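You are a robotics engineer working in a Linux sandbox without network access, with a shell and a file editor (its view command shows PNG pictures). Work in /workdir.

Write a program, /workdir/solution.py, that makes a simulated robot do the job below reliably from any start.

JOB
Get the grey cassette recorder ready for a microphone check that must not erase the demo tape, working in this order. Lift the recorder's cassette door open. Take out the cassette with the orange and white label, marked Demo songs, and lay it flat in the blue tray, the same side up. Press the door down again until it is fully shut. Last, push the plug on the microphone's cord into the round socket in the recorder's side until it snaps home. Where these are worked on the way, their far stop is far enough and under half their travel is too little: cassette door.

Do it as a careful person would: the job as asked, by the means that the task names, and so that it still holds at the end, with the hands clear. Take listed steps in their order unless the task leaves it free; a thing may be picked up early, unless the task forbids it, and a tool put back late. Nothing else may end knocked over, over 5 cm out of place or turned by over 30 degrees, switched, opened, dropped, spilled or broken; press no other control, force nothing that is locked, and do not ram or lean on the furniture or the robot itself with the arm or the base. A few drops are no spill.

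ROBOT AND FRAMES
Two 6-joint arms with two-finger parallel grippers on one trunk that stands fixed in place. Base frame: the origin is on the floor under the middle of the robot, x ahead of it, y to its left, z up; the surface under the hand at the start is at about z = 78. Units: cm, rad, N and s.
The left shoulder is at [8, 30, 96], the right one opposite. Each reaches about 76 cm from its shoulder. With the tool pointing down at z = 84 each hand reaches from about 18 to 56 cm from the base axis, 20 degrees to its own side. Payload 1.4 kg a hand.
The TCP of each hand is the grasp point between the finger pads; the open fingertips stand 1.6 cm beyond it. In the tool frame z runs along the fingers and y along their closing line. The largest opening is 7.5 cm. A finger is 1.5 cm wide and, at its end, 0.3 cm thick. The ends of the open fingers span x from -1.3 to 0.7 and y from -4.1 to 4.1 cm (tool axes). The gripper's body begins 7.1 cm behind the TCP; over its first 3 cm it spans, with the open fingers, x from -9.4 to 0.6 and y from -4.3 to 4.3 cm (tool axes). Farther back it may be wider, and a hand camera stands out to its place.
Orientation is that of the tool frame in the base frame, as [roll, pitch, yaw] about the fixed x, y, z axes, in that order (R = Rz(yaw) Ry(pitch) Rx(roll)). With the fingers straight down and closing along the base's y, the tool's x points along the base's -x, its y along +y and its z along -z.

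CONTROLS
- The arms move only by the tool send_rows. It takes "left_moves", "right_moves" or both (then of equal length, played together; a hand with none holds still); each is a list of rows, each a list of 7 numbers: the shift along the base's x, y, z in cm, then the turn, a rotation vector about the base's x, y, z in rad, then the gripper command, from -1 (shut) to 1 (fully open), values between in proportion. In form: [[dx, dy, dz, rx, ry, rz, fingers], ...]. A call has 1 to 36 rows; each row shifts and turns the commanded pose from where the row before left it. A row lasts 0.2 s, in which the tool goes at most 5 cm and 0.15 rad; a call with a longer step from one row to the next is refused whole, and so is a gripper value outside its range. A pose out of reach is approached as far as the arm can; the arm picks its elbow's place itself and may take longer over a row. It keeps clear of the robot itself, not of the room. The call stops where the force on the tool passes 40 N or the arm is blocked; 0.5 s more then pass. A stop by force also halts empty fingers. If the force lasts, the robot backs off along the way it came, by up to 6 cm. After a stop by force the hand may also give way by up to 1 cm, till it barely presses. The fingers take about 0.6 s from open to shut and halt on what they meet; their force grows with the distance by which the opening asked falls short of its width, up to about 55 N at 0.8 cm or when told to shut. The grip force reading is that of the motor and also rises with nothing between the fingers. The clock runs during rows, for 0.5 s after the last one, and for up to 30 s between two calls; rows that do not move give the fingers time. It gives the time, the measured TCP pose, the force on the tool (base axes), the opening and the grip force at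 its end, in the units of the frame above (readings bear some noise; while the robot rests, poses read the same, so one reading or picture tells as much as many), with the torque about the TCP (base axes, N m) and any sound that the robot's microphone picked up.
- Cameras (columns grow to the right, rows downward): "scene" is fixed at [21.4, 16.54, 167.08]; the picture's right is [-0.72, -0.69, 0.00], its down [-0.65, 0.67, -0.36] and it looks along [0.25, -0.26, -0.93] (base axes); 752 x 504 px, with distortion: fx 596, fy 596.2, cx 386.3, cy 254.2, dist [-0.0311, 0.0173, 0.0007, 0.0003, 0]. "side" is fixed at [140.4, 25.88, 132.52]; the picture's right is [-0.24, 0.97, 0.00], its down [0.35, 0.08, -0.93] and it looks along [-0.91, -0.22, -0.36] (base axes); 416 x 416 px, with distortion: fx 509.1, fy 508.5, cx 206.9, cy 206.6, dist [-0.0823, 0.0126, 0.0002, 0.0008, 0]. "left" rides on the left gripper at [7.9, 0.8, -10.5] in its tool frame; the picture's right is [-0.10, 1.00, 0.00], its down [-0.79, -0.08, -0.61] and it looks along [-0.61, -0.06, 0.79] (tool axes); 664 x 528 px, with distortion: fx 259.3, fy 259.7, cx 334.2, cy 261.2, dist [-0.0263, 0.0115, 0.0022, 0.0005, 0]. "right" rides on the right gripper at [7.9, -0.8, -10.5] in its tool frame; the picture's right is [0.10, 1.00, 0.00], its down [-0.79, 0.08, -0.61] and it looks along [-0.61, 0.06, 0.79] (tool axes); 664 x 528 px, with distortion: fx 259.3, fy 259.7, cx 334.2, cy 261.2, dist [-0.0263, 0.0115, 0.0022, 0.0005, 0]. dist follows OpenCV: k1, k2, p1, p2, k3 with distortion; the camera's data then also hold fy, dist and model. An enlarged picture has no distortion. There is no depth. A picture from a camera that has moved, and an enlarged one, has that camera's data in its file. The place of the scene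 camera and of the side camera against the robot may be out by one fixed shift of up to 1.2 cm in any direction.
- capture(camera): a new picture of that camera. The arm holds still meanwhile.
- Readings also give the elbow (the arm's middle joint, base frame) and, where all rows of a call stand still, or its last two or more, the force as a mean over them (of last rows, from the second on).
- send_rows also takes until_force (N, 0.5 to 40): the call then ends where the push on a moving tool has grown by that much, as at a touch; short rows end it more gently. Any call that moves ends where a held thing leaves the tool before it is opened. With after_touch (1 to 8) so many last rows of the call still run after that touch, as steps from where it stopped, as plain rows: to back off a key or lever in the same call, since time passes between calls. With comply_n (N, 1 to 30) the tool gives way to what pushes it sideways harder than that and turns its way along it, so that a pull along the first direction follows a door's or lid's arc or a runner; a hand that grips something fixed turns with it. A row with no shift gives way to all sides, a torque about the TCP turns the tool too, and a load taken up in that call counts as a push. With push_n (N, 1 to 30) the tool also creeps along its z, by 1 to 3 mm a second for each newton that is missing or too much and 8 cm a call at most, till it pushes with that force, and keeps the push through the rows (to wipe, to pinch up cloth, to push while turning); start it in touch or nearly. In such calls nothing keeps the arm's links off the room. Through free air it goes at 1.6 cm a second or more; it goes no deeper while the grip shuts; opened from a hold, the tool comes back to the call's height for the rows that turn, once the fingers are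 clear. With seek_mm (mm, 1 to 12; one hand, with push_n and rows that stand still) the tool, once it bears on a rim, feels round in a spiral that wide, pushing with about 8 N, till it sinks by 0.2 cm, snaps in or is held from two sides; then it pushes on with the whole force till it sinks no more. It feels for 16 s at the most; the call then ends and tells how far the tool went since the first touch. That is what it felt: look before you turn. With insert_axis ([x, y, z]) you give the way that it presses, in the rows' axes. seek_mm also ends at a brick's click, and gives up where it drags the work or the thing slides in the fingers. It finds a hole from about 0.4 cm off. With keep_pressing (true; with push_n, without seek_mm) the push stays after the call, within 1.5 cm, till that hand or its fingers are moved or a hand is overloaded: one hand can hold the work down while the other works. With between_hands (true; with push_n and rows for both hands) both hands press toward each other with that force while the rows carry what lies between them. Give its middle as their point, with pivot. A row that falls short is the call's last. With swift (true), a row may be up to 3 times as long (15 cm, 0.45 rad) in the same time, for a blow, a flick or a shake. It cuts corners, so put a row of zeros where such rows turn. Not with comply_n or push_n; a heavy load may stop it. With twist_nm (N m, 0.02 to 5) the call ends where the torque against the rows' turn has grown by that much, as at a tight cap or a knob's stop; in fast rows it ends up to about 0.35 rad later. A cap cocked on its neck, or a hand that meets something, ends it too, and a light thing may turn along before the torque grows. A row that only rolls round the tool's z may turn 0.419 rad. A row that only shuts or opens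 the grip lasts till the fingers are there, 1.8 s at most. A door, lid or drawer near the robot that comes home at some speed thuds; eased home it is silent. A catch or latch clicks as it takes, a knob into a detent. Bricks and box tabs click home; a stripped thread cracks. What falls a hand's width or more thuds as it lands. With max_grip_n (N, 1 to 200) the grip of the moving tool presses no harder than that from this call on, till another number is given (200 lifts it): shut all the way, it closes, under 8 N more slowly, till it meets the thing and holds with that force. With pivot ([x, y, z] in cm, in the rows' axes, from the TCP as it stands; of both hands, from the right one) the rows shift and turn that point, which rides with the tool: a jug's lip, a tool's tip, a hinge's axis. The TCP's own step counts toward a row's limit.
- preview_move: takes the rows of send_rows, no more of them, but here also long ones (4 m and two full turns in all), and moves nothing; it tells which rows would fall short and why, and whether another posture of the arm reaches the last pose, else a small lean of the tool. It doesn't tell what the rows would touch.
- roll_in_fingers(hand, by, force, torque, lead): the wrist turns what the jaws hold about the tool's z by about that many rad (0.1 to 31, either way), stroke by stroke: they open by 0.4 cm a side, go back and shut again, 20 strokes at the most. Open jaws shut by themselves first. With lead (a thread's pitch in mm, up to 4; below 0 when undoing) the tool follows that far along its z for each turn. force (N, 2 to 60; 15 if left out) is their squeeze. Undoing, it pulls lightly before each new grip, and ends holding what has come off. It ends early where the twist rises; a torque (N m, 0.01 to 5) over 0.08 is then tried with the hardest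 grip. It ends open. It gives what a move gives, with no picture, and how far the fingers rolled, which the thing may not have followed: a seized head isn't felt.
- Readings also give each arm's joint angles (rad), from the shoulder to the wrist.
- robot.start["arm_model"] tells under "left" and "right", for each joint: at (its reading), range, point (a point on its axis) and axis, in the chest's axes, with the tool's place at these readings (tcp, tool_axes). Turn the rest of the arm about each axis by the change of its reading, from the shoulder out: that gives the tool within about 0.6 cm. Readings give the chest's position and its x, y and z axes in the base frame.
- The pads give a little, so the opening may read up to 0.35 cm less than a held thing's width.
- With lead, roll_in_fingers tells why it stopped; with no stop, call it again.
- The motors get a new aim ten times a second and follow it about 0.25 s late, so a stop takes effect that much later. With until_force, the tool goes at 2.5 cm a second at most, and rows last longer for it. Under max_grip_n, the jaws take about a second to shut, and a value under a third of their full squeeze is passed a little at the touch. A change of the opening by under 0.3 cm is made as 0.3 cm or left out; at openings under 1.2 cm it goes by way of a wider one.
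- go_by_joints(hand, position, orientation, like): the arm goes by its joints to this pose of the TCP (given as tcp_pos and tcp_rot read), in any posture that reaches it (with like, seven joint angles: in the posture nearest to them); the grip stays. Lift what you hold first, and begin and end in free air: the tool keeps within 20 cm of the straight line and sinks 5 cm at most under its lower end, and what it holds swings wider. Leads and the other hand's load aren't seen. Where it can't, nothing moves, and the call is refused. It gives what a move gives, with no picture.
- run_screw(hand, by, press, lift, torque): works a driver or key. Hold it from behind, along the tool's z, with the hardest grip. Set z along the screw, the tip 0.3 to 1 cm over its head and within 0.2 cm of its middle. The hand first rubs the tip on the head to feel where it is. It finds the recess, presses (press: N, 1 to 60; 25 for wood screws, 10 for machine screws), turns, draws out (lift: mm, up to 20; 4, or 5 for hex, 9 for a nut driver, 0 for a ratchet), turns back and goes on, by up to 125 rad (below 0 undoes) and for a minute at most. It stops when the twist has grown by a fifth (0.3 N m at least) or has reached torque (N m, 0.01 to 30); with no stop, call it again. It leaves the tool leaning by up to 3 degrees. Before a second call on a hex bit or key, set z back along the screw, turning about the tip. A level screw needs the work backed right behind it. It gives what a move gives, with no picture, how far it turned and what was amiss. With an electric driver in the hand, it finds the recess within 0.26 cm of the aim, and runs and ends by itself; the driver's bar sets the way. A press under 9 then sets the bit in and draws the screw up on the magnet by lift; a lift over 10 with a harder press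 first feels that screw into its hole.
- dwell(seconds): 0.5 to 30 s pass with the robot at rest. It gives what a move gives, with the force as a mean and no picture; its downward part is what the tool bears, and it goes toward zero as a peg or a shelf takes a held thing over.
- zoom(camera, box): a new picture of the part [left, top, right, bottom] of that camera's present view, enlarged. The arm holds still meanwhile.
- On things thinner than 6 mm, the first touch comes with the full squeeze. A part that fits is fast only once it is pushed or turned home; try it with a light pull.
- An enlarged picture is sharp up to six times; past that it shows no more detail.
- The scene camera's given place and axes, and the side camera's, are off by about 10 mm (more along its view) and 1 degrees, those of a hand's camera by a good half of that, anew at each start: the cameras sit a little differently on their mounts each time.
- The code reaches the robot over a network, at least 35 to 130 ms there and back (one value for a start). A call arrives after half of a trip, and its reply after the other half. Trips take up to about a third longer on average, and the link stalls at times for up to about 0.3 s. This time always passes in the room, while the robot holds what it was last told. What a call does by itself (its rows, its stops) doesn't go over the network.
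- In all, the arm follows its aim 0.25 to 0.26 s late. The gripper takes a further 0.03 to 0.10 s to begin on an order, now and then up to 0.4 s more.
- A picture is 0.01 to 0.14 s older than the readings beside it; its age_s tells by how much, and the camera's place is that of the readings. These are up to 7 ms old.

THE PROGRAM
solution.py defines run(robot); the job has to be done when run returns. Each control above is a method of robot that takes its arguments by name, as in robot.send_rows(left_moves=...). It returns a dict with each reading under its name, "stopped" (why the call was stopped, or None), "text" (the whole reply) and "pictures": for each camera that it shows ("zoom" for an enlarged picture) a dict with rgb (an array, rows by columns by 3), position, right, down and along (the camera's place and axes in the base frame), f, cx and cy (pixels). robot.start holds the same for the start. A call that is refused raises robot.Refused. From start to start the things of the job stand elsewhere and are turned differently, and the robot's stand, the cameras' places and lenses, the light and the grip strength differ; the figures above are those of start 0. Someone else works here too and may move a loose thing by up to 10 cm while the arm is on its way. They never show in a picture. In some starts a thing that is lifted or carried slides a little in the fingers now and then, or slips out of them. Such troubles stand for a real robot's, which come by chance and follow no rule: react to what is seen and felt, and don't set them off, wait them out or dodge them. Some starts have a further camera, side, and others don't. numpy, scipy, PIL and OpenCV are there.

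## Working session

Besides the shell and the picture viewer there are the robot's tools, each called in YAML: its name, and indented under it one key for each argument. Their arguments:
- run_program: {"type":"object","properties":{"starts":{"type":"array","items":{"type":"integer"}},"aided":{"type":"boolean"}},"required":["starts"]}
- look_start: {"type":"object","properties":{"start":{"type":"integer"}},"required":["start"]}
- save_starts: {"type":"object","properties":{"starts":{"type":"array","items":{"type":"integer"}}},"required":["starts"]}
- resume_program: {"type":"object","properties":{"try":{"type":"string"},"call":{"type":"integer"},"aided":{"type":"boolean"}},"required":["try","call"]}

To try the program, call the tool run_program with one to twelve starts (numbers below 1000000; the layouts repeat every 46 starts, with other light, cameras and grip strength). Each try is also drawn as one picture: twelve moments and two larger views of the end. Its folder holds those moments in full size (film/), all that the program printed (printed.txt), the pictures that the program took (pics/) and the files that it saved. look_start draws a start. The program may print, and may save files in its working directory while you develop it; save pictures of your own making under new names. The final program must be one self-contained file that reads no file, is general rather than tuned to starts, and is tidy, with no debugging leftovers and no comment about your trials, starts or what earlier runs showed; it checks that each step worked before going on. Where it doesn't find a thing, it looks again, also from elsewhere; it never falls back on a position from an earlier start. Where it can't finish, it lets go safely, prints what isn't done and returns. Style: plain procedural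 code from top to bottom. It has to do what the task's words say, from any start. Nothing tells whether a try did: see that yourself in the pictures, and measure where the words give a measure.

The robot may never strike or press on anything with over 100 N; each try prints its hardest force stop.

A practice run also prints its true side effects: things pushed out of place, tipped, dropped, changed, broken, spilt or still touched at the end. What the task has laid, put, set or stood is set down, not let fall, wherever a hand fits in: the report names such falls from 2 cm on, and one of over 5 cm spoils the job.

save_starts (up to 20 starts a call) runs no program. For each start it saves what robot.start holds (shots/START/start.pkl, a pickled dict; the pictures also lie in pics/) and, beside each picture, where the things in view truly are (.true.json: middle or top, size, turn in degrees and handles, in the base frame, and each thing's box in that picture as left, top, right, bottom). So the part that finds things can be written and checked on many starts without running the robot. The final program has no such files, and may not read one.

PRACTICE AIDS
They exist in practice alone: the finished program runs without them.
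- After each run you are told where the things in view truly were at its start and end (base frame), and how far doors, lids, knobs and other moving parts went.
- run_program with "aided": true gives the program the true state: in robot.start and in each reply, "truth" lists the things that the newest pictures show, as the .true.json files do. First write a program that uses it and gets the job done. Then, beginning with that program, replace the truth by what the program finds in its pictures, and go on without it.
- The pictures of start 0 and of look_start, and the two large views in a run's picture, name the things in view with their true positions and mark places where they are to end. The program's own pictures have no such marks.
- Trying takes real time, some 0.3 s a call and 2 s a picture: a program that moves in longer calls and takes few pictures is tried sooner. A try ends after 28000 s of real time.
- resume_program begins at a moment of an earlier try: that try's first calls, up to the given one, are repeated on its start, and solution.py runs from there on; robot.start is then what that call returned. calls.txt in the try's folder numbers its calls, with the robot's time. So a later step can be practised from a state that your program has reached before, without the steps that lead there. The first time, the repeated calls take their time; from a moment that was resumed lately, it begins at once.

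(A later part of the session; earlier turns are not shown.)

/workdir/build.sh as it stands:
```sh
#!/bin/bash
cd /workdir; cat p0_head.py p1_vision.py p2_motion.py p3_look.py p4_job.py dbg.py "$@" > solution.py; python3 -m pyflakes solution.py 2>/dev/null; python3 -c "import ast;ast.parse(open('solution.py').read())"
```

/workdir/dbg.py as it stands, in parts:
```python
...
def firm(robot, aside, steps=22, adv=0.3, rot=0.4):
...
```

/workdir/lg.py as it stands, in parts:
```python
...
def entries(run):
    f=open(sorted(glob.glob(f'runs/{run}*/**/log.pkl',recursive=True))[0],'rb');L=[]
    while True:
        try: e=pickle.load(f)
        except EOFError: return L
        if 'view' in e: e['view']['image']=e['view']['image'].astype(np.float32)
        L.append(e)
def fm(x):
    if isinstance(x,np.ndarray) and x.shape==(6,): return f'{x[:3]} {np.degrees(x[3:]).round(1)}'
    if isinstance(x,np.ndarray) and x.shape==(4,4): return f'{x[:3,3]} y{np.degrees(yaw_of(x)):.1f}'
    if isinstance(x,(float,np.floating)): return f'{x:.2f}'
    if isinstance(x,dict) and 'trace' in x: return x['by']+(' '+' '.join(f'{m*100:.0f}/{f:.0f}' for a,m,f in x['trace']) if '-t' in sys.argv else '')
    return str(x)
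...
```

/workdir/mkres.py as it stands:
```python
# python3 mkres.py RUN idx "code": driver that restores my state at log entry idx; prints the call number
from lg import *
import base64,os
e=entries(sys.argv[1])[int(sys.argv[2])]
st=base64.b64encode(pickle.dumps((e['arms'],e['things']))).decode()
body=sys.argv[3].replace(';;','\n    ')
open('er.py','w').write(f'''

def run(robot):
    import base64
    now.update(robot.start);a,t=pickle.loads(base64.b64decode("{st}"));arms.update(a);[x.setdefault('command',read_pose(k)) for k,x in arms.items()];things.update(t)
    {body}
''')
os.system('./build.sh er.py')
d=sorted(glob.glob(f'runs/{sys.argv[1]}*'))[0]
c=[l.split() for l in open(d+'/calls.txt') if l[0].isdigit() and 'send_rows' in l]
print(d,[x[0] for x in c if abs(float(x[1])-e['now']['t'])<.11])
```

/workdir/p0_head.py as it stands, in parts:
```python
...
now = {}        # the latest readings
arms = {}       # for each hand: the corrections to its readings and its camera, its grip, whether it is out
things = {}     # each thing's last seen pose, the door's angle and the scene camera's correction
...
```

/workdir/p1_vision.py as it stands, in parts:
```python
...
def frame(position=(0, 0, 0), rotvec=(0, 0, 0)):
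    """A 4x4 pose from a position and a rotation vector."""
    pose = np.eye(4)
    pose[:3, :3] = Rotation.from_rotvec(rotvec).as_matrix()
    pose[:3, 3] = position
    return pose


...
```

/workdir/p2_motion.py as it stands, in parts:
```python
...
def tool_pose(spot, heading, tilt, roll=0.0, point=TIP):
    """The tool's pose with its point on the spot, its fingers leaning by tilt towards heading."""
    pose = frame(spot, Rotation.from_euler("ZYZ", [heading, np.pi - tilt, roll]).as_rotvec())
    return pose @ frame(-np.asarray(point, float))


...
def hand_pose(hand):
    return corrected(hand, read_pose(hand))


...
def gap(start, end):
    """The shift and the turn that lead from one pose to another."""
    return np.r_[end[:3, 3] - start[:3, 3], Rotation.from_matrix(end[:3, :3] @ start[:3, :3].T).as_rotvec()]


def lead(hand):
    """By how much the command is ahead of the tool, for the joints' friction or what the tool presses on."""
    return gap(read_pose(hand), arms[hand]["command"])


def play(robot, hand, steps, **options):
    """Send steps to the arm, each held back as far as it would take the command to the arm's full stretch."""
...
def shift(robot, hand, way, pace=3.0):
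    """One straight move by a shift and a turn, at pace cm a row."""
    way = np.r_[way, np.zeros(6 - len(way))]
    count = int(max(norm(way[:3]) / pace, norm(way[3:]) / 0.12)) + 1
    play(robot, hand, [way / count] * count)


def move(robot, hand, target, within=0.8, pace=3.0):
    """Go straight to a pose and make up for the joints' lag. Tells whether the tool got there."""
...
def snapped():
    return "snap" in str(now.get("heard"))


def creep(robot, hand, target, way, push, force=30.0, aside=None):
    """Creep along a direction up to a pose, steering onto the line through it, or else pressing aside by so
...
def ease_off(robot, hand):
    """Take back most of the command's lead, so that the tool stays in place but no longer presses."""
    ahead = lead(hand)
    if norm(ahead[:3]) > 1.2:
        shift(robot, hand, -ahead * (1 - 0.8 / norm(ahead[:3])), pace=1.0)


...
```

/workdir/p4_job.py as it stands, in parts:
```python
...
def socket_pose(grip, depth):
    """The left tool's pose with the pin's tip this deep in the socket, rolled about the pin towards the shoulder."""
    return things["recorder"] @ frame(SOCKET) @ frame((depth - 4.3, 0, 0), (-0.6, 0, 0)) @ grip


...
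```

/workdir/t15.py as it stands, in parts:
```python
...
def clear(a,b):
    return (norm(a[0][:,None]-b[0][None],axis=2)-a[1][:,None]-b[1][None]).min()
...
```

```bash
cd /workdir && python3 sm.py 035; python3 lg.py 035_start20 : -t | grep -vE "look|recorder scene|plug (scene|left|near)|pick_plug|hold_rec|pressing" | cut -c1-300
```

```text
035_start20 |0:plug press8N |13:plug press7N seat[ 3.2  -0.09 -0.04] |31:plug 38:stopped in row 1 (right hand): the arm was blocked (hand on  press7N 45:snap[-4  0  0] seat[ 3.5  -0.21 -0.13] 49:pop |53:plug press7N seat[ 3.12 -0.12 -0.07] 67:snap[-12   5  10] 
0 t308.7 STEP plug it    
10 t361.8 socket left [67.58  6.28 78.27] y-0.3 0.22 [-0.02 -0.83  0.27] [-0.  0.  0.]  
11 t392.2 creep  [-0.29  0.18 -0.88] [0.4 0.9 0. ] [-1.27  0.75 -3.56] [ 1.2  3.4 -0.3] glide/plug_in 12/-1 -3/0 -8/1 42/1 1/1 24/0 19/1 15/1 40/1 8/3 11/4 2/4 0/4 4/5 0/7 4/8 -1/9 -2/10 3/10 1/10  
13 t402.2 STEP plug it    
23 t458.8 socket left [67.6   7.16 78.02] y-0.4 0.38 [0.01 0.07 0.02] [-0.  0. -0.]  
24 t458.8 pin left [53.47  4.36 80.23] y0.5 0.34 [ 0.   -0.01  0.02] [-0.  -2.6 -0.6]  
25 t475.8 creep  [ 1.41 -0.01  0.17] [-0.  -1.6  0.6] [1.6  0.44 0.22] [-0.4 -3.4  1. ] seat_plug/push_plug_home 39/9 23/8 26/6 43/7 24/8 32/6 30/5 29/6 42/10 30/8 26/10 26/9 36/6 35/7 25/6 19/6 15/5 18/1 2/12 3/10 2/11 1/14  
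26 t477.4 seat  [ 3.2  -0.09 -0.04]  
27 t491.6 creep  [-0.02 -0.01  0.6 ] [-0.1 -0.1  0.4] [6.04 3.11 0.03] [  1.8 -12.3   7.3] push_plug_home/plug_in 3/15 3/14 4/16 2/7 3/14 4/19 -0/12 3/15 3/20 2/16 4/14 2/22 13/12 7/24 18/20 17/28 31/16 13/29  
28 t510.8 creep  [ 0.14 -0.02 -0.03] [ 0.2  0.1 -0. ] [ 0.33 -0.18  0.74] [-0.7 -1.4  0.1] glide/push_plug_home 6/12 15/12 16/12 21/-3 22/7 34/6 16/9 33/7 28/6 37/8 28/3 21/6 33/-0 30/10 30/9 34/6 32/6 17/5 35/6 30/6 28/6 33/5  
29 t543.9 creep  [-0.24  0.09 -0.03] [ 0.5  0.9 -0.1] [-2.51  1.22 -3.54] [ 2.1  6.  -0.1] glide/plug_in 62/0 37/-0 30/1 15/1 56/2 2/1 18/2 12/2 1/3 -1/3 3/4 1/4 -1/4 -1/5 0/4 2/5 2/5 -1/6 2/8 0/6 1/8 -1/7 2/9 0/8 2/8 2/7  
31 t555.5 STEP plug it    
38 t611.4 TEXT  stopped in row 1 (right hand): the arm was blocked (hand on something outside); the commanded pose is now the measured one ['stops so far', 'stopped in row 1 (right hand)']  stopped in row 1 (right hand): the arm was blocked (hand on something outside); the commanded pose is now the 
43 t639.4 socket left [68.48  7.15 78.04] y-0.1 0.50 [0.01 0.11 0.04] [ 0. -0.  0.]  
44 t639.4 pin left [54.24  4.15 80.24] y-0.6 0.35 [-0.01 -0.02  0.01] [-0.   0.  -0.7]  
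45 t654.8 TEXT  heard: snap ['heard', 'stops so far']  
46 t654.8 creep  [1.04 0.09 0.1 ] [-0.  -0.2  0.2] [ 0.14  0.08 -0.31] [ 0.1  0.  -0.1] seat_plug/push_plug_home 2/4 32/6 33/8 39/5 28/6 31/5 28/6 15/6 44/9 38/6 35/6 26/9 15/5 43/6 25/9 38/8 25/11 29/7 38/11 7/4  
47 t656.3 seat  [ 3.5  -0.21 -0.13]  
48 t672.8 creep  [ 0.02 -0.08  0.11] [ 0.8 -0.9  0.5] [ 5.61  3.2  -0.84] [  5.2 -12.2   7.9] push_plug_home/plug_in 4/15 3/14 2/12 3/16 2/10 3/18 3/18 1/13 2/18 1/16 3/10 1/16 2/21 2/21 16/12 2/20 18/19 16/25 17/24 12/22 15/24  
49 t695.1 TEXT  heard: pop ['heard', 'stops so far']  
50 t695.1 creep  [0.67 1.23 0.1 ] [ 1.5 -6.1  1.9] [-0.43 -0.3   0.95] [-1.   1.  -0.1] glide/push_plug_home 4/8 3/13 3/11 3/9 3/11 7/12 12/16 14/1 9/16 25/14 15/12 21/12 8/10 22/14 17/13 17/4 9/13 28/13 13/13 19/18 15/14 24/15 23/5 13/9 3/7 39/10 312/-2  
51 t728.4 creep  [-0.06 -0.   -0.03] [-0.4  0.2 -0.1] [-1.18  0.12 -3.32] [-0.9  2.8 -0.1] glide/plug_in 34/2 25/2 67/1 35/1 14/2 7/2 34/2 18/1 4/3 -2/4 2/4 0/6 0/4 -1/5 0/6 4/6 -1/6 2/6 -3/7 1/8 1/7 -1/8 1/8 1/10 -1/10 2/10 0/12 2/11  
53 t739.2 STEP plug it    
63 t797.0 socket left [66.27  7.8  77.98] y0.0 0.38 [ 0.01  0.08 -0.02] [-0. -0.  0.]  
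64 t797.0 pin left [52.04  4.94 80.38] y-0.0 0.43 [-0.   -0.01  0.01] [ 0.  -0.3 -0.5]  
65 t813.9 creep  [1.44 0.02 0.15] [-0.2 -1.4  0.6] [1.05 0.08 0.12] [-0.  -1.9  0.5] seat_plug/push_plug_home -5/4 45/5 26/5 22/4 27/9 29/5 35/5 25/6 28/5 26/6 36/9 37/6 33/6 29/8 28/5 40/4 18/5 36/6 8/10 4/7 3/7 2/8  
66 t815.5 seat  [ 3.12 -0.12 -0.07]  
67 t823.2 TEXT  heard: snap ['heard', 'stops so far']  
68 t823.2 creep  [ 0.89 -0.28 -0.06] [ 0.5 -1.3  1. ] [ 3.92  1.26 -0.71] [ 2.5 -8.   4.6] push_plug_home/plug_in 10/13 4/9 3/19 4/15 1/15 1/11 3/11 5/11 10/12  
70 t840.9 plug home left [57.09  4.7  80.39] y0.4 0.35 [ 0.01 -0.02 -0.01] [-0.   0.1  0.3]  
```

```bash
cd /workdir && python3 mkres.py 035_start20 26 "S=apply(things['recorder'],np.add(SOCKET,(-1.5,0,0)));;snap(robot,'right',S,3.5,'a');;shift(robot,'left',UP);;firm(robot,(0,0.15,0),6);;snap(robot,'right',S,3.5,'b');;firm(robot,(0,0.15,0),6);;snap(robot,'right',S,3.5,'c');;firm(robot,(0,0.15,0),4);;snap(robot,'right',S,3.5,'d')"; grep -n send_rows runs/035_start20/calls.txt | sed -n 1,3p;  grep -E " 477\.[0-9] " runs/035_start20/calls.txt | cut -c1-80
```

```text
runs/035_start20 ['483']
1:1 0.8 s send_rows
4:4 2.2 s send_rows
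9:9 7.9 s send_rows
483 477.4 s send_rows
```

resume_program:
  try: "035_start20"
  call: 483

```text
start 20: the program ran to its end; ended at 491 s after 25 calls; force stops 0; side effects: recorder is still touched; recorder lid is still touched; picture: runs/036_start20/film.png
truly, at the start (base frame, cm): cassette door middle [69.0, 2.6, 83.8], turned to -0.0 degrees (shut 0.0, open 100.0); cassette tape middle [69.8, 2.8, 84.5], turned -9.0 degrees; blue battery tray middle [56.8, -17.1, 78.7], turned 48.0 degrees; microphone plug middle [52.2, 5.1, 78.6], turned -100.0 degrees; recorder microphone socket middle [61.5, 2.0, 80.4], turned -90.0 degrees; microphone cord middle [50.6, 24.4, 79.0]; microphone middle [63.6, 47.8, 79.9], turned 145.0 degrees; recorder record button middle [63.9, -5.6, 83.2], slid to -0.0 (shut 0.0, open 0.3); recorder play button middle [67.3, -5.6, 83.2], slid to -0.0 (shut 0.0, open 0.3); tempo weight middle [75.4, 41.7, 92.2], slid to 4.0 (shut 0.0, open 8.5); usb stick middle [75.6, -37.5, 78.4], turned 90.0 degrees; recorder mains cord middle [75.9, 19.1, 81.5]; usb stick middle [75.6, -41.0, 78.4], turned 90.0 degrees; metronome pendulum middle [75.3, 44.8, 82.1], turned to 16.8 degrees (shut -36.0, open 36.0); cassette recorder middle [69.0, 5.0, 80.5], turned 0.0 degrees; recorder rewind button middle [70.7, -5.6, 83.2], slid to -0.0 (shut 0.0, open 0.3)
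truly, at the end (base frame, cm): cassette door middle [69.8, 2.5, 83.8], turned to -0.0 degrees (shut 0.0, open 100.0); cassette tape middle [56.9, -16.8, 78.8], turned 46.0 degrees; blue battery tray middle [56.5, -17.1, 78.7], turned 48.0 degrees; microphone plug middle [51.9, 4.9, 78.6], turned -84.0 degrees; recorder microphone socket middle [62.3, 1.8, 80.4], turned -89.0 degrees; recorder record button middle [64.8, -5.7, 83.2], slid to -0.0 (shut 0.0, open 0.3); recorder play button middle [68.2, -5.7, 83.2], slid to -0.0 (shut 0.0, open 0.3); cassette recorder middle [69.8, 4.9, 80.5], turned 1.0 degrees; recorder rewind button middle [71.6, -5.7, 83.2], slid to -0.0 (shut 0.0, open 0.3); recorder volume knob middle [75.1, -3.0, 83.7], turned to 135.0 degrees (shut 0.0, open 270.0); recorder stop button middle [75.0, -5.6, 83.2], slid to -0.0 (shut 0.0, open 0.3); microphone cord middle [53.6, 21.4, 78.4]; recorder mains cord middle [76.3, 19.3, 81.5]; recorder mains plug middle [85.0, 15.0, 79.4], turned 180.0 degrees; rechargeable battery middle [79.0, -25.0, 78.7], turned -180.0 degrees; rechargeable battery middle [79.0, -28.0, 78.7], turned -180.0 degrees
truly, parts that move: cassette door turns from 0 (shut) to 100 (open) degrees: -0 at the start, -0 to -0 on the way, -0 at the end; recorder record button slides from 0 (shut) to 3 (open) mm: -0 at the start, -0 to -0 on the way, -0 at the end; recorder play button slides from 0 (shut) to 3 (open) mm: -0 at the start, -0 to -0 on the way, -0 at the end; tempo weight slides from 0 (shut) to 85 (open) mm: 40 at the start, 40 to 40 on the way, 40 at the end; metronome pendulum turns from -36 (shut) to 36 (open) degrees: 16.8 at the start, 16.8 to 16.8 on the way, 16.8 at the end; recorder rewind button slides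 from 0 (shut) to 3 (open) mm: -0 at the start, -0 to -0 on the way, -0 at the end; recorder volume knob turns from 0 (shut) to 270 (open) degrees: 135 at the start, 135 to 135 on the way, 135 at the end; recorder stop button slides from 0 (shut) to 3 (open) mm: -0 at the start, -0 to -0 on the way, -0 at the end
0.01,0.01,-0.01 -21,6,6 r-3,7 | 0.03,0.04,0.05 -18,5,6 r-3,6 | 0.01,0.06,0.05 -16,4,8 r-2,6 | 0.02,0.07,0.05 -5,2,8 r-3,6 | 0.04,0.08,0.01 -21,7,7 r-2,7 | 0.05,0.09,0.02 -16,5,8 r-2,6 None None [ 3.16  1.4  -1.12  0.02 -0.13  0.06]
0.04,0.02,0.07 -7,2,9 r-2,5 | 0.03,0.02,0.06 -11,4,7 r-3,7 | 0.06,0.03,0.07 -15,4,10 r-3,7 | 0.08,0.03,0.05 -22,6,9 r-2,6 | 0.11,0.04,0.08 -22,7,11 r-2,6 | 0.12,0.04,0.12 -9,3,10 r-2,6 None None [ 4.85  2.24 -1.24  0.04 -0.2   0.09]
0.11,-0.01,-0.01 -23,5,11 r-2,6 | 0.41,-0.05,-0.06 -29,7,10 r-2,6 | 0.63,-0.06,0.03 -15,4,10 r-3,6 | 0.85,-0.11,0.00 -27,7,11 r-3,7 None None [ 5.2   2.95 -1.24  0.05 -0.21  0.12]
```

```bash
cd /workdir && python3 lg.py 035_start20 13:34 -f | sed -E 's/\[[^]]*\]//g' | cut -c1-120; python3 lg.py 036_start20 : -f; python3 lg.py 036_start20 0 3 -n
```

```text
13 t402.2 STEP plug it   l:3.96 r:0.00 
14 t402.2 plug scene  y6.8 0.69 l:3.96 r:0.00 
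15 t411.1 look left  y-0.1 0.68   l:7.47 r:0.00 
16 t411.1 plug left  y7.0 0.69 l:7.47 r:0.00 
17 t413.6 plug near left  y7.2 0.58   l:3.77 r:0.00 
18 t421.5 creep      glide/pick_plug l:3.77 r:0.00 
19 t432.3 look right  y-0.1 0.49   l:1.07 r:7.51 
20 t454.1 creep      hold_recorder/plug_in l:1.07 r:0.00 
21 t454.1 pressing      l:1.07 r:0.00 
22 t454.1 look left  y-0.7 0.61   l:1.07 r:0.00 
23 t458.8 socket left  y-0.4 0.38   l:1.07 r:0.00 
24 t458.8 pin left  y0.5 0.34   l:1.07 r:0.00 
25 t475.8 creep      seat_plug/push_plug_home l:1.07 r:0.00 
26 t477.4 seat   l:1.07 r:0.00 
27 t491.6 creep      push_plug_home/plug_in l:1.07 r:0.00 
28 t510.8 creep      glide/push_plug_home l:1.07 r:0.00 
29 t543.9 creep      glide/plug_in l:1.07 r:0.00 
30 t555.5 recorder scene  y-0.1 0.75 l:3.96 r:0.00 
31 t555.5 STEP plug it   l:3.96 r:0.00 
32 t555.5 plug scene  y9.3 0.76 l:3.96 r:0.00 
33 t565.0 look left  y0.1 0.66   l:7.47 r:0.00 
0 t477.5 a right  l:0.00[-17.5, 7.6, 8.6] r:0.00[-3.7, -0.3, 5.8] 
1 t483.0 b right  l:0.00[-16.2, 4.9, 8.4] r:0.00[-2.7, -0.6, 6.9] 
2 t487.6 c right  l:0.00[-8.9, 2.6, 9.7] r:0.00[-2.5, -0.9, 6.2] 
3 t490.8 d right  l:0.00[-27.2, 6.6, 10.8] r:0.00[-3.8, -0.4, 7.5] 
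```

View /workdir/v/d.png

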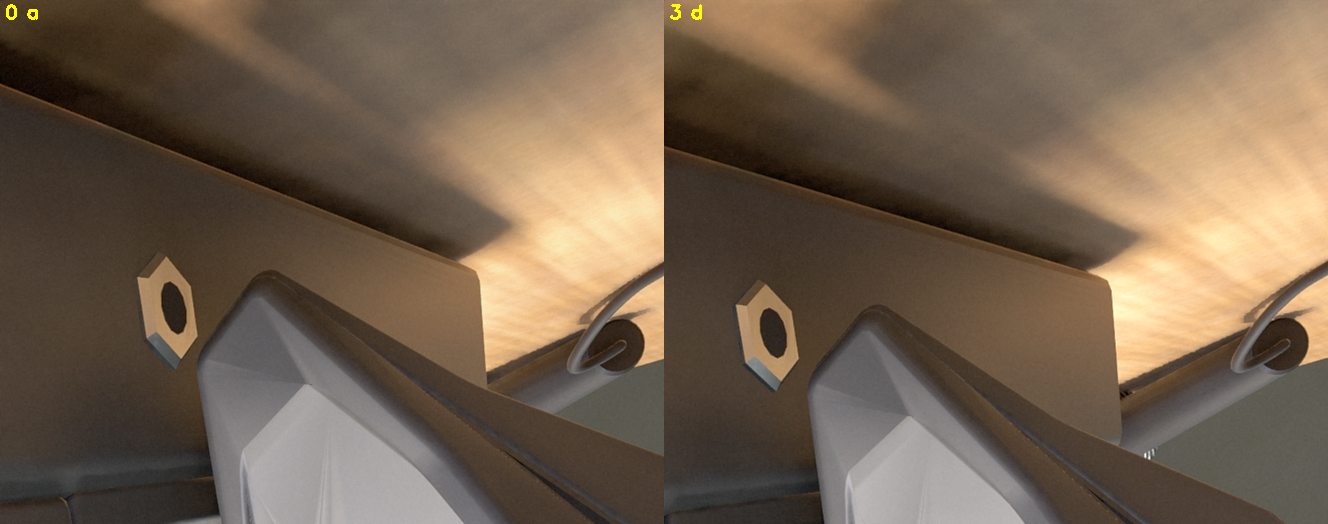

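```bash
cd /workdir && cat > t31.py <<'E'
from lg import *
grip=tool_pose((-0.3,0,-0.42),0,radians(35))
def show(run,idx):
    L=entries(run)
    for i in idx:
        e=L[i];now.clear();now.update(e['now']);arms.clear();arms.update(e['arms']);things.clear();things.update(e['things'])
        print(run,i,e['tag'],fm(gap(socket_pose(grip,0),hand_pose('left'))),now['left_width'],now['left_contact_force'],now['left_torque'])
show('036_start20',[0,1,2]);show('035_start20',[25,26,27,46,47,65,66,68])
E
python3 t31.py; python3 lg.py 034_start20 : | grep TEXT; python3 lg.py 035_start20 24 44 64 70
```

```text
036_start20 0 a [ 3.94 -0.2   0.48] [-1.1  4.3 -2.1] 0.0 [-17.5, 7.6, 8.6] [0.02, -0.4, 0.23]
036_start20 1 b [ 3.98 -0.08  0.56] [-1.2  5.6 -3. ] 0.0 [-16.2, 4.9, 8.4] [0.05, -0.35, 0.2]
036_start20 2 c [ 4.1  -0.04  0.68] [-1.6  7.4 -3.7] 0.0 [-8.9, 2.6, 9.7] [-0.01, -0.21, 0.22]
035_start20 25 creep [ 3.14 -0.01  0.02] [ 0.   4.1 -1.5] 1.07 [-14.0, 3.6, 0.3] [-0.01, -0.12, 0.08]
035_start20 26 seat [ 3.25 -0.08 -0.05] [-1.1  5.3 -2.4] 1.07 [-10.0, 5.1, 8.3] [0.01, -0.17, 0.05]
035_start20 27 creep [ 4.57 -0.02 -0.59] [-0.9  5.5 -2.9] 1.07 [-29.2, 6.1, 10.4] [0.22, -0.55, 0.38]
035_start20 46 creep [ 3.47 -0.1   0.09] [0.  0.6 0.5] 1.07 [-4.0, -0.2, 0.0] [-0.09, -0.17, 0.15]
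035_start20 47 seat [ 3.51 -0.21 -0.14] [-0.9  1.6 -0.6] 1.07 [-16.8, 7.0, 7.5] [0.07, -0.32, 0.26]
035_start20 65 creep [ 3.07 -0.01  0.04] [ 0.2  1.9 -0.4] 1.07 [-8.3, 3.6, 1.5] [-0.07, -0.06, 0.03]
035_start20 66 seat [ 3.13 -0.12 -0.08] [-0.9  3.1 -1.4] 1.07 [-16.4, 7.1, 9.0] [-0.03, -0.28, 0.14]
035_start20 68 creep [3.5  0.17 0.07] [-1.3  4.4 -2.4] 1.07 [-11.9, 5.0, 10.2] [-0.07, -0.07, -0.09]
10 t628.2 TEXT  heard: snap ['heard']  
12 t632.0 TEXT  heard: pop ['heard']  
```

View /workdir/v/d.png

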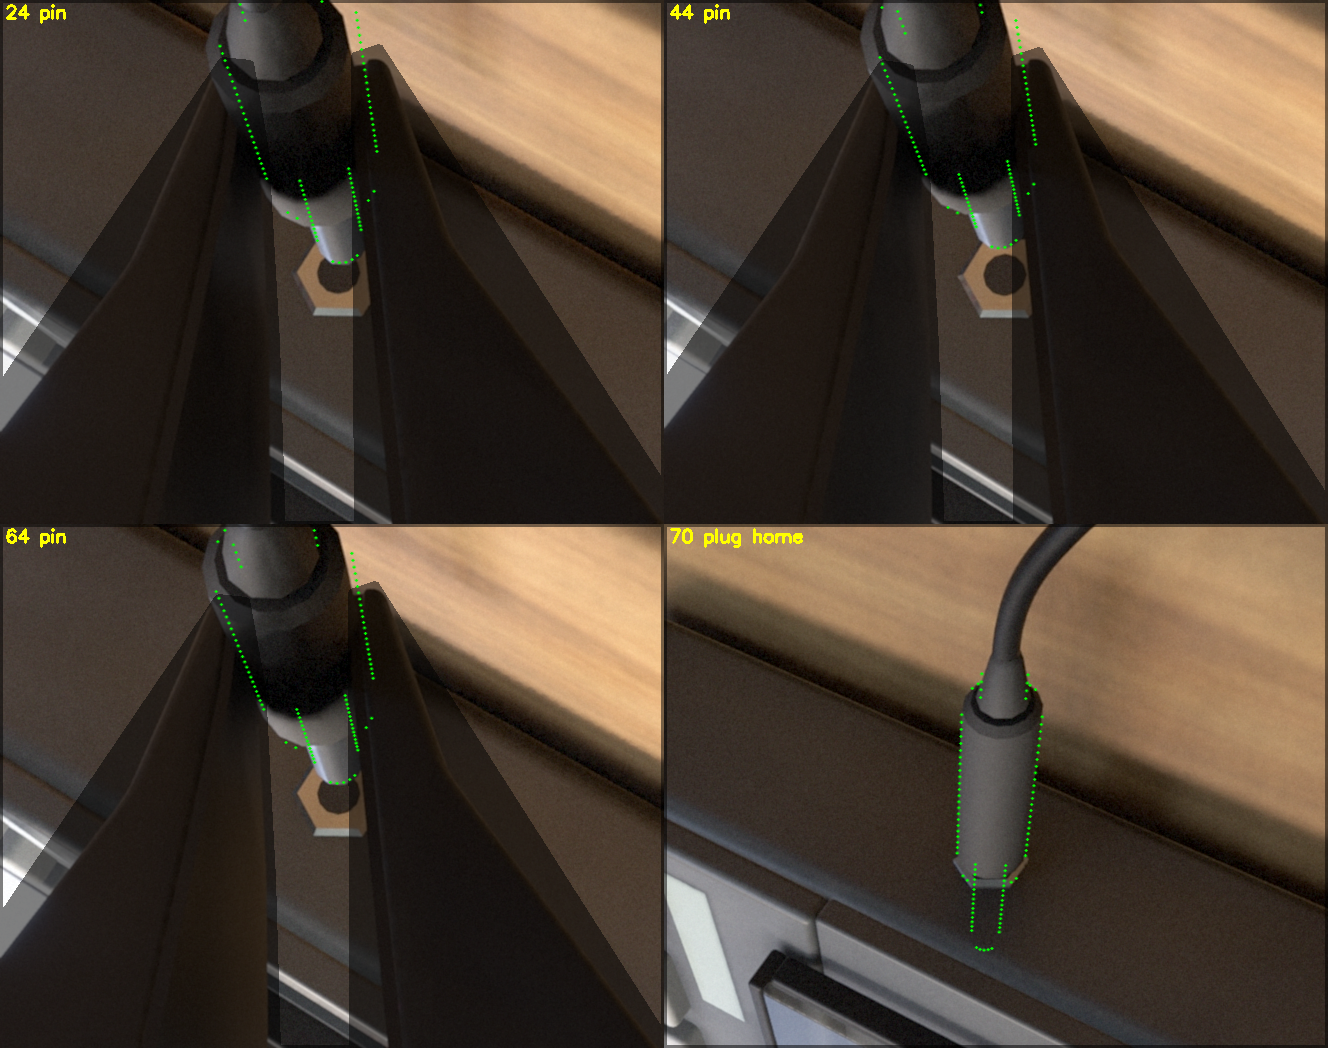

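```bash
cd /workdir && cat >> dbg.py <<'E'


def angles(robot, grip, pitches):
    way = things["recorder"][:3, 0]
    for pitch in pitches:
        g = frame((1.5, 0, 0), (0, radians(pitch) * 0.825, radians(pitch) * 0.565)) @ frame((-1.5, 0, 0)) @ grip
        off = frame((0, -0.1, 0.1))
        move(robot, "left", off @ socket_pose(g, 0.0), 0.3)
        creep(robot, "left", off @ socket_pose(g, 4.7), way, 1.0)
        print(pitch, "stall", gap(socket_pose(g, 0), hand_pose("left")).round(2), now.get("heard"))
        if snapped(): return
        firm(robot, (0, 0, 0), 11)
        if snapped(): return
        ease_off(robot, "left")
        shift(robot, "left", (-2.5, 0, 0.5), pace=0.6)
E
python3 mkres.py 031_start20 130 "grip=inv(things['recorder']@frame(SOCKET)@frame((1.2-4.3,0,0),(-0.6,0,0)))@hand_pose('left');;angles(robot,grip,[9,6,3,0])"
```

```text
runs/031_start20 ['493']
```

resume_program:
  try: "031_start20"
  call: 493

```text
start 20: the program ran to its end; ended at 584 s after 112 calls; force stops 0; side effects: mic plug is still touched; recorder lid is still touched; picture: runs/037_start20/film.png
truly, at the start (base frame, cm): cassette door middle [69.0, 2.6, 83.8], turned to -0.0 degrees (shut 0.0, open 100.0); cassette tape middle [69.8, 2.8, 84.5], turned -9.0 degrees; blue battery tray middle [56.8, -17.1, 78.7], turned 48.0 degrees; microphone plug middle [52.2, 5.1, 78.6], turned -100.0 degrees; recorder microphone socket middle [61.5, 2.0, 80.4], turned -90.0 degrees; microphone cord middle [50.6, 24.4, 79.0]; microphone middle [63.6, 47.8, 79.9], turned 145.0 degrees; recorder record button middle [63.9, -5.6, 83.2], slid to -0.0 (shut 0.0, open 0.3); recorder play button middle [67.3, -5.6, 83.2], slid to -0.0 (shut 0.0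, open 0.3); tempo weight middle [75.4, 41.7, 92.2], slid to 4.0 (shut 0.0, open 8.5); usb stick middle [75.6, -37.5, 78.4], turned 90.0 degrees; recorder mains cord middle [75.9, 19.1, 81.5]; usb stick middle [75.6, -41.0, 78.4], turned 90.0 degrees; metronome pendulum middle [75.3, 44.8, 82.1], turned to 16.8 degrees (shut -36.0, open 36.0); cassette recorder middle [69.0, 5.0, 80.5], turned 0.0 degrees; recorder rewind button middle [70.7, -5.6, 83.2], slid to -0.0 (shut 0.0, open 0.3)
truly, at the end (base frame, cm): cassette door middle [69.0, 2.6, 83.8], turned to -0.0 degrees (shut 0.0, open 100.0); cassette tape middle [56.9, -16.8, 78.8], turned 46.0 degrees; blue battery tray middle [56.5, -17.1, 78.7], turned 48.0 degrees; microphone plug middle [58.0, 2.7, 80.0], turned -88.0 degrees; recorder microphone socket middle [61.5, 2.0, 80.4], turned -90.0 degrees; recorder record button middle [63.9, -5.6, 83.2], slid to -0.0 (shut 0.0, open 0.3); recorder play button middle [67.3, -5.6, 83.2], slid to -0.0 (shut 0.0, open 0.3); cassette recorder middle [69.0, 5.0, 80.5], turned 0.0 degrees; recorder rewind button middle [70.7, -5.6, 83.2], slid to -0.0 (shut 0.0, open 0.3); recorder volume knob middle [74.2, -3.0, 83.7], turned to 135.0 degrees (shut 0.0, open 270.0); recorder stop button middle [74.1, -5.6, 83.2], slid to -0.0 (shut 0.0, open 0.3); microphone cord middle [55.8, 20.3, 78.7]; recorder mains cord middle [75.9, 19.1, 81.5]; recorder mains plug middle [85.0, 15.0, 79.4], turned -180.0 degrees; rechargeable battery middle [79.0, -25.0, 78.7], turned -180.0 degrees; rechargeable battery middle [79.0, -28.0, 78.7], turned -180.0 degrees
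truly, parts that move: cassette door turns from 0 (shut) to 100 (open) degrees: -0 at the start, -0 to -0 on the way, -0 at the end; recorder record button slides from 0 (shut) to 3 (open) mm: -0 at the start, -0 to -0 on the way, -0 at the end; recorder play button slides from 0 (shut) to 3 (open) mm: -0 at the start, -0 to -0 on the way, -0 at the end; tempo weight slides from 0 (shut) to 85 (open) mm: 40 at the start, 40 to 40 on the way, 40 at the end; metronome pendulum turns from -36 (shut) to 36 (open) degrees: 16.8 at the start, 16.8 to 16.8 on the way, 16.8 at the end; recorder rewind button slides from 0 (shut) to 3 (open) mm: -0 at the start, -0 to -0 on the way, -0 at the end; recorder volume knob turns from 0 (shut) to 270 (open) degrees: 135 at the start, 135 to 135 on the way, 135 at the end; recorder stop button slides from 0 (shut) to 3 (open) mm: -0 at the start, -0 to -0 on the way, -0 at the end
9 stall [ 2.82 -0.19  0.15 -0.    0.02 -0.01] None
0.07,-0.01,0.07 -11,3,3 r-3,6 | 0.12,-0.04,0.09 -14,5,3 r-3,6 | 0.17,-0.01,0.05 -16,5,5 r-2,6 | 0.19,0.00,0.06 -14,4,4 r-2,6 | 0.23,0.03,0.13 2,0,6 r-1,7 | 0.25,0.02,0.05 -21,7,4 r-3,6 | 0.28,0.02,0.05 -14,4,7 r-2,6 | 0.32,0.02,0.05 -15,5,6 r-1,6 | 0.34,0.01,0.04 -17,6,8 r-2,7 | 0.35,0.00,0.05 -13,6,8 r-3,7 | 0.37,0.00,0.08 -1,1,8 r-3,7 None None [ 4.16  0.37 -0.8   0.02 -0.17  0.06]
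6 stall [ 2.86 -0.15  0.15 -0.    0.02 -0.01] None
0.04,0.00,0.01 -15,4,3 r-2,7 | 0.11,-0.03,0.05 -4,2,3 r-1,6 | 0.11,-0.01,0.03 -9,3,3 r-2,6 | 0.15,-0.01,0.01 -12,4,5 r-1,6 | 0.17,0.00,0.02 -14,4,5 r-2,5 | 0.21,0.00,0.03 -16,5,6 r-1,6 | 0.22,-0.01,0.05 -10,3,7 r-3,6 | 0.24,-0.03,0.05 -10,5,7 r-1,6 | 0.31,-0.04,0.01 -19,8,7 r-1,6 | 0.34,-0.04,0.01 -19,6,7 r-2,6 | 0.36,-0.04,0.00 -22,9,9 r-2,5 None None [ 4.31  0.32 -0.54  0.01 -0.18  0.06]
3 stall [ 2.86 -0.15  0.1  -0.    0.03 -0.01] None
0.03,-0.01,-0.02 -12,5,4 r-2,7 | 0.08,-0.02,0.03 -15,5,4 r-1,6 | 0.13,-0.01,0.04 -13,4,5 r0,6 | 0.13,0.01,0.03 -18,6,6 r-1,6 | 0.16,0.00,0.03 -19,8,5 r-1,6 | 0.22,-0.03,0.08 -6,3,6 r-1,6 | 0.24,-0.03,0.04 -6,2,7 r-1,5 | 0.25,-0.03,0.01 -10,4,7 r-1,5 | 0.27,-0.03,0.00 -15,6,8 r-1,5 | 0.33,-0.04,-0.01 -20,8,8 r-2,6 | 0.34,-0.07,0.01 -9,4,9 r-1,6 None None [ 4.2   0.25 -0.37  0.01 -0.18  0.06]
0 stall [ 2.87 -0.17  0.02 -0.    0.03 -0.01] None
0.03,0.00,0.04 -11,4,3 r-1,5 | 0.10,0.04,0.07 -4,2,3 r0,7 | 0.11,0.02,0.05 -7,2,5 r0,6 | 0.15,0.04,0.04 -13,5,6 r-1,6 | 0.17,0.03,0.06 -9,4,6 r0,6 | 0.20,0.02,0.05 -12,6,6 r0,6 | 0.21,0.02,0.03 -17,6,6 r0,7 | 0.26,0.00,0.04 -12,6,7 r-1,6 | 0.27,-0.02,0.03 -13,6,8 r-1,6 | 0.31,-0.01,0.00 -20,8,9 r-1,5 | 0.31,-0.04,0.00 -18,8,9 r-1,6 None None [ 4.22  0.2  -0.08  0.01 -0.18  0.06]
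```

```bash
cd /workdir && cat >> dbg.py <<'E'


def jabs(robot, grip, sizes, back=0.35):
    way = things["recorder"][:3, 0]
    P = lambda t: print(t, gap(socket_pose(grip, 0), hand_pose("left"))[:3].round(2), lead("left")[:3].round(1), np.round(now["left_contact_force"]), now.get("heard"), now["stopped"], end=" | ")
    off = frame((0, -0.12, 0.05))
    move(robot, "left", off @ socket_pose(grip, 0.0), 0.3)
    creep(robot, "left", off @ socket_pose(grip, 4.7), way, 1.0); P("stall")
    seat = hand_pose("left")
    for size in sizes:
        if snapped(): return
        creep(robot, "left", frame(-(back + 0.1) * way) @ seat, -way, 3.0); P("back")
        play(robot, "left", [np.r_[size * way, 0, 0, 0]]); P("jab %s" % size); print()
E
python3 mkres.py 031_start20 130 "grip=inv(things['recorder']@frame(SOCKET)@frame((1.2-4.3,0,0),(-0.6,0,0)))@hand_pose('left');;jabs(robot,grip,[1.5,2.0,2.5,3.0,3.5,4.0])"
```

```text
runs/031_start20 ['493']
```

resume_program:
  try: "031_start20"
  call: 493

```text
start 20: the program ran to its end; ended at 547 s after 71 calls; force stops 0; side effects: mic plug is still touched; recorder lid is still touched; picture: runs/038_start20/film.png
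truly, at the start (base frame, cm): cassette door middle [69.0, 2.6, 83.8], turned to -0.0 degrees (shut 0.0, open 100.0); cassette tape middle [69.8, 2.8, 84.5], turned -9.0 degrees; blue battery tray middle [56.8, -17.1, 78.7], turned 48.0 degrees; microphone plug middle [52.2, 5.1, 78.6], turned -100.0 degrees; recorder microphone socket middle [61.5, 2.0, 80.4], turned -90.0 degrees; microphone cord middle [50.6, 24.4, 79.0]; microphone middle [63.6, 47.8, 79.9], turned 145.0 degrees; recorder record button middle [63.9, -5.6, 83.2], slid to -0.0 (shut 0.0, open 0.3); recorder play button middle [67.3, -5.6, 83.2], slid to -0.0 (shut 0.0, open 0.3); tempo weight middle [75.4, 41.7, 92.2], slid to 4.0 (shut 0.0, open 8.5); usb stick middle [75.6, -37.5, 78.4], turned 90.0 degrees; recorder mains cord middle [75.9, 19.1, 81.5]; usb stick middle [75.6, -41.0, 78.4], turned 90.0 degrees; metronome pendulum middle [75.3, 44.8, 82.1], turned to 16.8 degrees (shut -36.0, open 36.0); cassette recorder middle [69.0, 5.0, 80.5], turned 0.0 degrees; recorder rewind button middle [70.7, -5.6, 83.2], slid to -0.0 (shut 0.0, open 0.3)
truly, at the end (base frame, cm): cassette door middle [69.1, 2.6, 83.8], turned to -0.0 degrees (shut 0.0, open 100.0); cassette tape middle [56.9, -16.8, 78.8], turned 46.0 degrees; blue battery tray middle [56.5, -17.1, 78.7], turned 48.0 degrees; microphone plug middle [59.6, 2.1, 80.4], turned -90.0 degrees; recorder microphone socket middle [61.6, 2.1, 80.4], turned -90.0 degrees; recorder record button middle [63.9, -5.5, 83.2], slid to -0.0 (shut 0.0, open 0.3); recorder play button middle [67.3, -5.5, 83.2], slid to -0.0 (shut 0.0, open 0.3); cassette recorder middle [69.1, 5.0, 80.5], turned 0.0 degrees; recorder rewind button middle [70.7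, -5.6, 83.2], slid to -0.0 (shut 0.0, open 0.3); recorder volume knob middle [74.2, -3.0, 83.7], turned to 135.0 degrees (shut 0.0, open 270.0); recorder stop button middle [74.1, -5.6, 83.2], slid to -0.0 (shut 0.0, open 0.3); microphone cord middle [56.4, 20.0, 78.8]; recorder mains cord middle [76.0, 19.2, 81.5]; recorder mains plug middle [85.0, 15.0, 79.4], turned -180.0 degrees; rechargeable battery middle [79.0, -25.0, 78.7], turned -180.0 degrees; rechargeable battery middle [79.0, -28.0, 78.7], turned -180.0 degrees
truly, parts that move: cassette door turns from 0 (shut) to 100 (open) degrees: -0 at the start, -0 to -0 on the way, -0 at the end; recorder record button slides from 0 (shut) to 3 (open) mm: -0 at the start, -0 to -0 on the way, -0 at the end; recorder play button slides from 0 (shut) to 3 (open) mm: -0 at the start, -0 to -0 on the way, -0 at the end; tempo weight slides from 0 (shut) to 85 (open) mm: 40 at the start, 40 to 40 on the way, 40 at the end; metronome pendulum turns from -36 (shut) to 36 (open) degrees: 16.8 at the start, 16.8 to 16.8 on the way, 16.8 at the end; recorder rewind button slides from 0 (shut) to 3 (open) mm: -0 at the start, -0 to -0 on the way, -0 at the end; recorder volume knob turns from 0 (shut) to 270 (open) degrees: 135 at the start, 135 to 135 on the way, 135 at the end; recorder stop button slides from 0 (shut) to 3 (open) mm: -0 at the start, -0 to -0 on the way, -0 at the end
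stall [ 2.87 -0.18  0.04] [ 1.2  0.2 -0.4] [-10.   4.   3.] None None | back [ 2.31 -0.02 -0.21] [-0.3  0.2  0. ] [ 2. -1. -1.] None None | jab 1.5 [ 2.81 -0.03 -0.02] [ 0.7  0.2 -0.2] [-12.   4.  -0.] None None | 
back [ 2.27 -0.14 -0.11] [ 0.3 -0.2  0.9] [ 5. -1. -1.] None None | jab 2.0 [ 3.05 -0.43  0.54] [1.6 0.1 0.3] [-14.   4.   2.] None None | 
back [ 2.28 -0.02  0.07] [ 0.3 -0.1  0.8] [-3.  1. -2.] None None | jab 2.5 [ 3.12 -0.39  0.59] [2.  0.2 0.3] [-16.   5.   2.] None None | 
back [ 2.31 -0.15  0.  ] [ 0.1 -0.2  0.9] [ 6. -2. -2.] None None | jab 3.0 [ 3.18 -0.62  0.6 ] [2.2 0.2 0.3] [-8.  2.  2.] None None | 
back [ 3.03 -0.16  0.04] [0.9 0.4 1.4] [ 8. -5. -3.] snap None | jab 3.5 [ 3.4  -0.18  0.04] [4.  0.4 1.4] [-21.   6.   3.] None None | 
back [ 3.01 -0.16  0.03] [-0.4  0.9  1.4] [ 4. -6. -6.] None None | jab 4.0 [ 3.32 -0.02  0.14] [3.3 0.8 1.2] [-16.   4.   3.] None None |
```

```bash
cd /workdir
cat >> dbg.py <<'E'


def preload(robot, n):
    start = hand_pose("right"); out = []
    for k in range(n):
        play(robot, "right", [np.r_[-0.3 * start[:3, 2], 0, 0, 0]] + [np.zeros(6)] * 5)
        out.append("%.2f,%.2f,%.2f %.1f,%.1f,%.1f" % (*gap(start, hand_pose("right"))[:3], *now["right_contact_force"]))
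    print(start[:3, 2].round(2), " | ".join(out), lead("right").round(2))
E
python3 mkres.py 031_start20 130 "grip=inv(things['recorder']@frame(SOCKET)@frame((1.2-4.3,0,0),(-0.6,0,0)))@hand_pose('left');;preload(robot,5);;creep(robot,'left',frame((0,-.12,.05))@socket_pose(grip,4.7),things['recorder'][:3,0],1.0);;firm(robot,(0,0.1,-0.1),22)"
```

```text
runs/031_start20 ['493']
```

resume_program:
  try: "031_start20"
  call: 493

```text
start 20: the program ran to its end; ended at 523 s after 32 calls; force stops 1, the hardest at 40 N; side effects: mic plug is still touched; picture: runs/039_start20/film.png
truly, at the start (base frame, cm): cassette door middle [69.0, 2.6, 83.8], turned to -0.0 degrees (shut 0.0, open 100.0); cassette tape middle [69.8, 2.8, 84.5], turned -9.0 degrees; blue battery tray middle [56.8, -17.1, 78.7], turned 48.0 degrees; microphone plug middle [52.2, 5.1, 78.6], turned -100.0 degrees; recorder microphone socket middle [61.5, 2.0, 80.4], turned -90.0 degrees; microphone cord middle [50.6, 24.4, 79.0]; microphone middle [63.6, 47.8, 79.9], turned 145.0 degrees; recorder record button middle [63.9, -5.6, 83.2], slid to -0.0 (shut 0.0, open 0.3); recorder play button middle [67.3, -5.6, 83.2], slid to -0.0 (shut 0.0, open 0.3); tempo weight middle [75.4, 41.7, 92.2], slid to 4.0 (shut 0.0, open 8.5); usb stick middle [75.6, -37.5, 78.4], turned 90.0 degrees; recorder mains cord middle [75.9, 19.1, 81.5]; usb stick middle [75.6, -41.0, 78.4], turned 90.0 degrees; metronome pendulum middle [75.3, 44.8, 82.1], turned to 16.8 degrees (shut -36.0, open 36.0); cassette recorder middle [69.0, 5.0, 80.5], turned 0.0 degrees; recorder rewind button middle [70.7, -5.6, 83.2], slid to -0.0 (shut 0.0, open 0.3)
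truly, at the end (base frame, cm): cassette door middle [70.0, 2.5, 83.8], turned to -0.0 degrees (shut 0.0, open 100.0); cassette tape middle [56.9, -16.8, 78.8], turned 46.0 degrees; blue battery tray middle [56.5, -17.1, 78.7], turned 48.0 degrees; microphone plug middle [60.1, 1.7, 79.0], turned -87.0 degrees; recorder microphone socket middle [62.5, 1.9, 80.4], turned -90.0 degrees; recorder record button middle [64.9, -5.7, 83.2], slid to -0.0 (shut 0.0, open 0.3); recorder play button middle [68.3, -5.7, 83.2], slid to -0.0 (shut 0.0, open 0.3); recorder rewind button middle [71.7, -5.7, 83.2], slid to -0.0 (shut 0.0, open 0.3); cassette recorder middle [70.0, 4.9, 80.5], turned 0.0 degrees; recorder volume knob middle [75.2, -3.1, 83.7], turned to 135.0 degrees (shut 0.0, open 270.0); recorder stop button middle [75.1, -5.7, 83.2], slid to -0.0 (shut 0.0, open 0.3); microphone cord middle [56.6, 19.9, 78.6]; recorder mains cord middle [76.6, 19.3, 81.6]; recorder mains plug middle [85.1, 15.0, 79.5], turned 178.0 degrees; rechargeable battery middle [79.0, -25.0, 78.7], turned -180.0 degrees; rechargeable battery middle [79.0, -28.0, 78.7], turned -180.0 degrees
truly, parts that move: cassette door turns from 0 (shut) to 100 (open) degrees: -0 at the start, -0 to -0 on the way, -0 at the end; recorder record button slides from 0 (shut) to 3 (open) mm: -0 at the start, -0 to -0 on the way, -0 at the end; recorder play button slides from 0 (shut) to 3 (open) mm: -0 at the start, -0 to -0 on the way, -0 at the end; tempo weight slides from 0 (shut) to 85 (open) mm: 40 at the start, 40 to 40 on the way, 40 at the end; metronome pendulum turns from -36 (shut) to 36 (open) degrees: 16.8 at the start, 16.8 to 16.8 on the way, 16.8 at the end; recorder rewind button slides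 from 0 (shut) to 3 (open) mm: -0 at the start, -0 to -0 on the way, -0 at the end; recorder volume knob turns from 0 (shut) to 270 (open) degrees: 135 at the start, 135 to 135 on the way, 135 at the end; recorder stop button slides from 0 (shut) to 3 (open) mm: -0 at the start, -0 to -0 on the way, -0 at the end
[ 0.59  0.69 -0.42] 0.00,-0.05,0.00 1.1,0.7,6.7 | 0.02,-0.09,-0.01 5.4,2.1,5.3 | -0.23,-0.20,-0.01 4.8,1.5,5.2 | -0.52,-0.38,0.01 4.0,1.7,4.8 | -0.72,-0.63,0.02 3.5,2.0,5.9 [-3.41 -2.25 -5.89 -0.08  0.18 -0.01]
0.05,0.02,0.03 -12,5,4 r4,5 | 0.08,0.04,0.06 -9,4,5 r3,4 | 0.10,0.05,0.02 -16,6,6 r2,6 | 0.15,0.05,0.03 -10,3,7 r3,5 | 0.17,0.06,0.02 -11,5,7 r3,5 | 0.17,0.09,0.00 -9,4,8 r2,4 | 0.21,0.09,-0.03 -19,7,9 r2,6 | 0.26,0.07,-0.02 -13,5,10 r2,5 | 0.27,0.07,-0.07 -25,9,12 r3,6 | 0.28,0.08,-0.06 -20,7,12 r2,5 | 0.31,0.08,-0.05 -13,6,12 r3,4 | 0.32,0.07,-0.09 -22,8,12 r2,5 | 0.66,-0.14,-1.27 -16,4,10 r2,4 | 0.75,-0.14,-1.29 -28,6,9 r2,5 | 1.07,-0.21,-1.30 -29,8,11 r2,5 | 1.28,-0.23,-1.24 -22,5,12 r2,5 | 0.65,-0.28,-1.32 -7,3,0 r2,0 None stopped in row 1 (left hand): the force on the tool passed its limit at 40 N (the readings are from after the stop); the commanded pose is now the measured one [0. 0. 0. 0. 0. 0.]
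```

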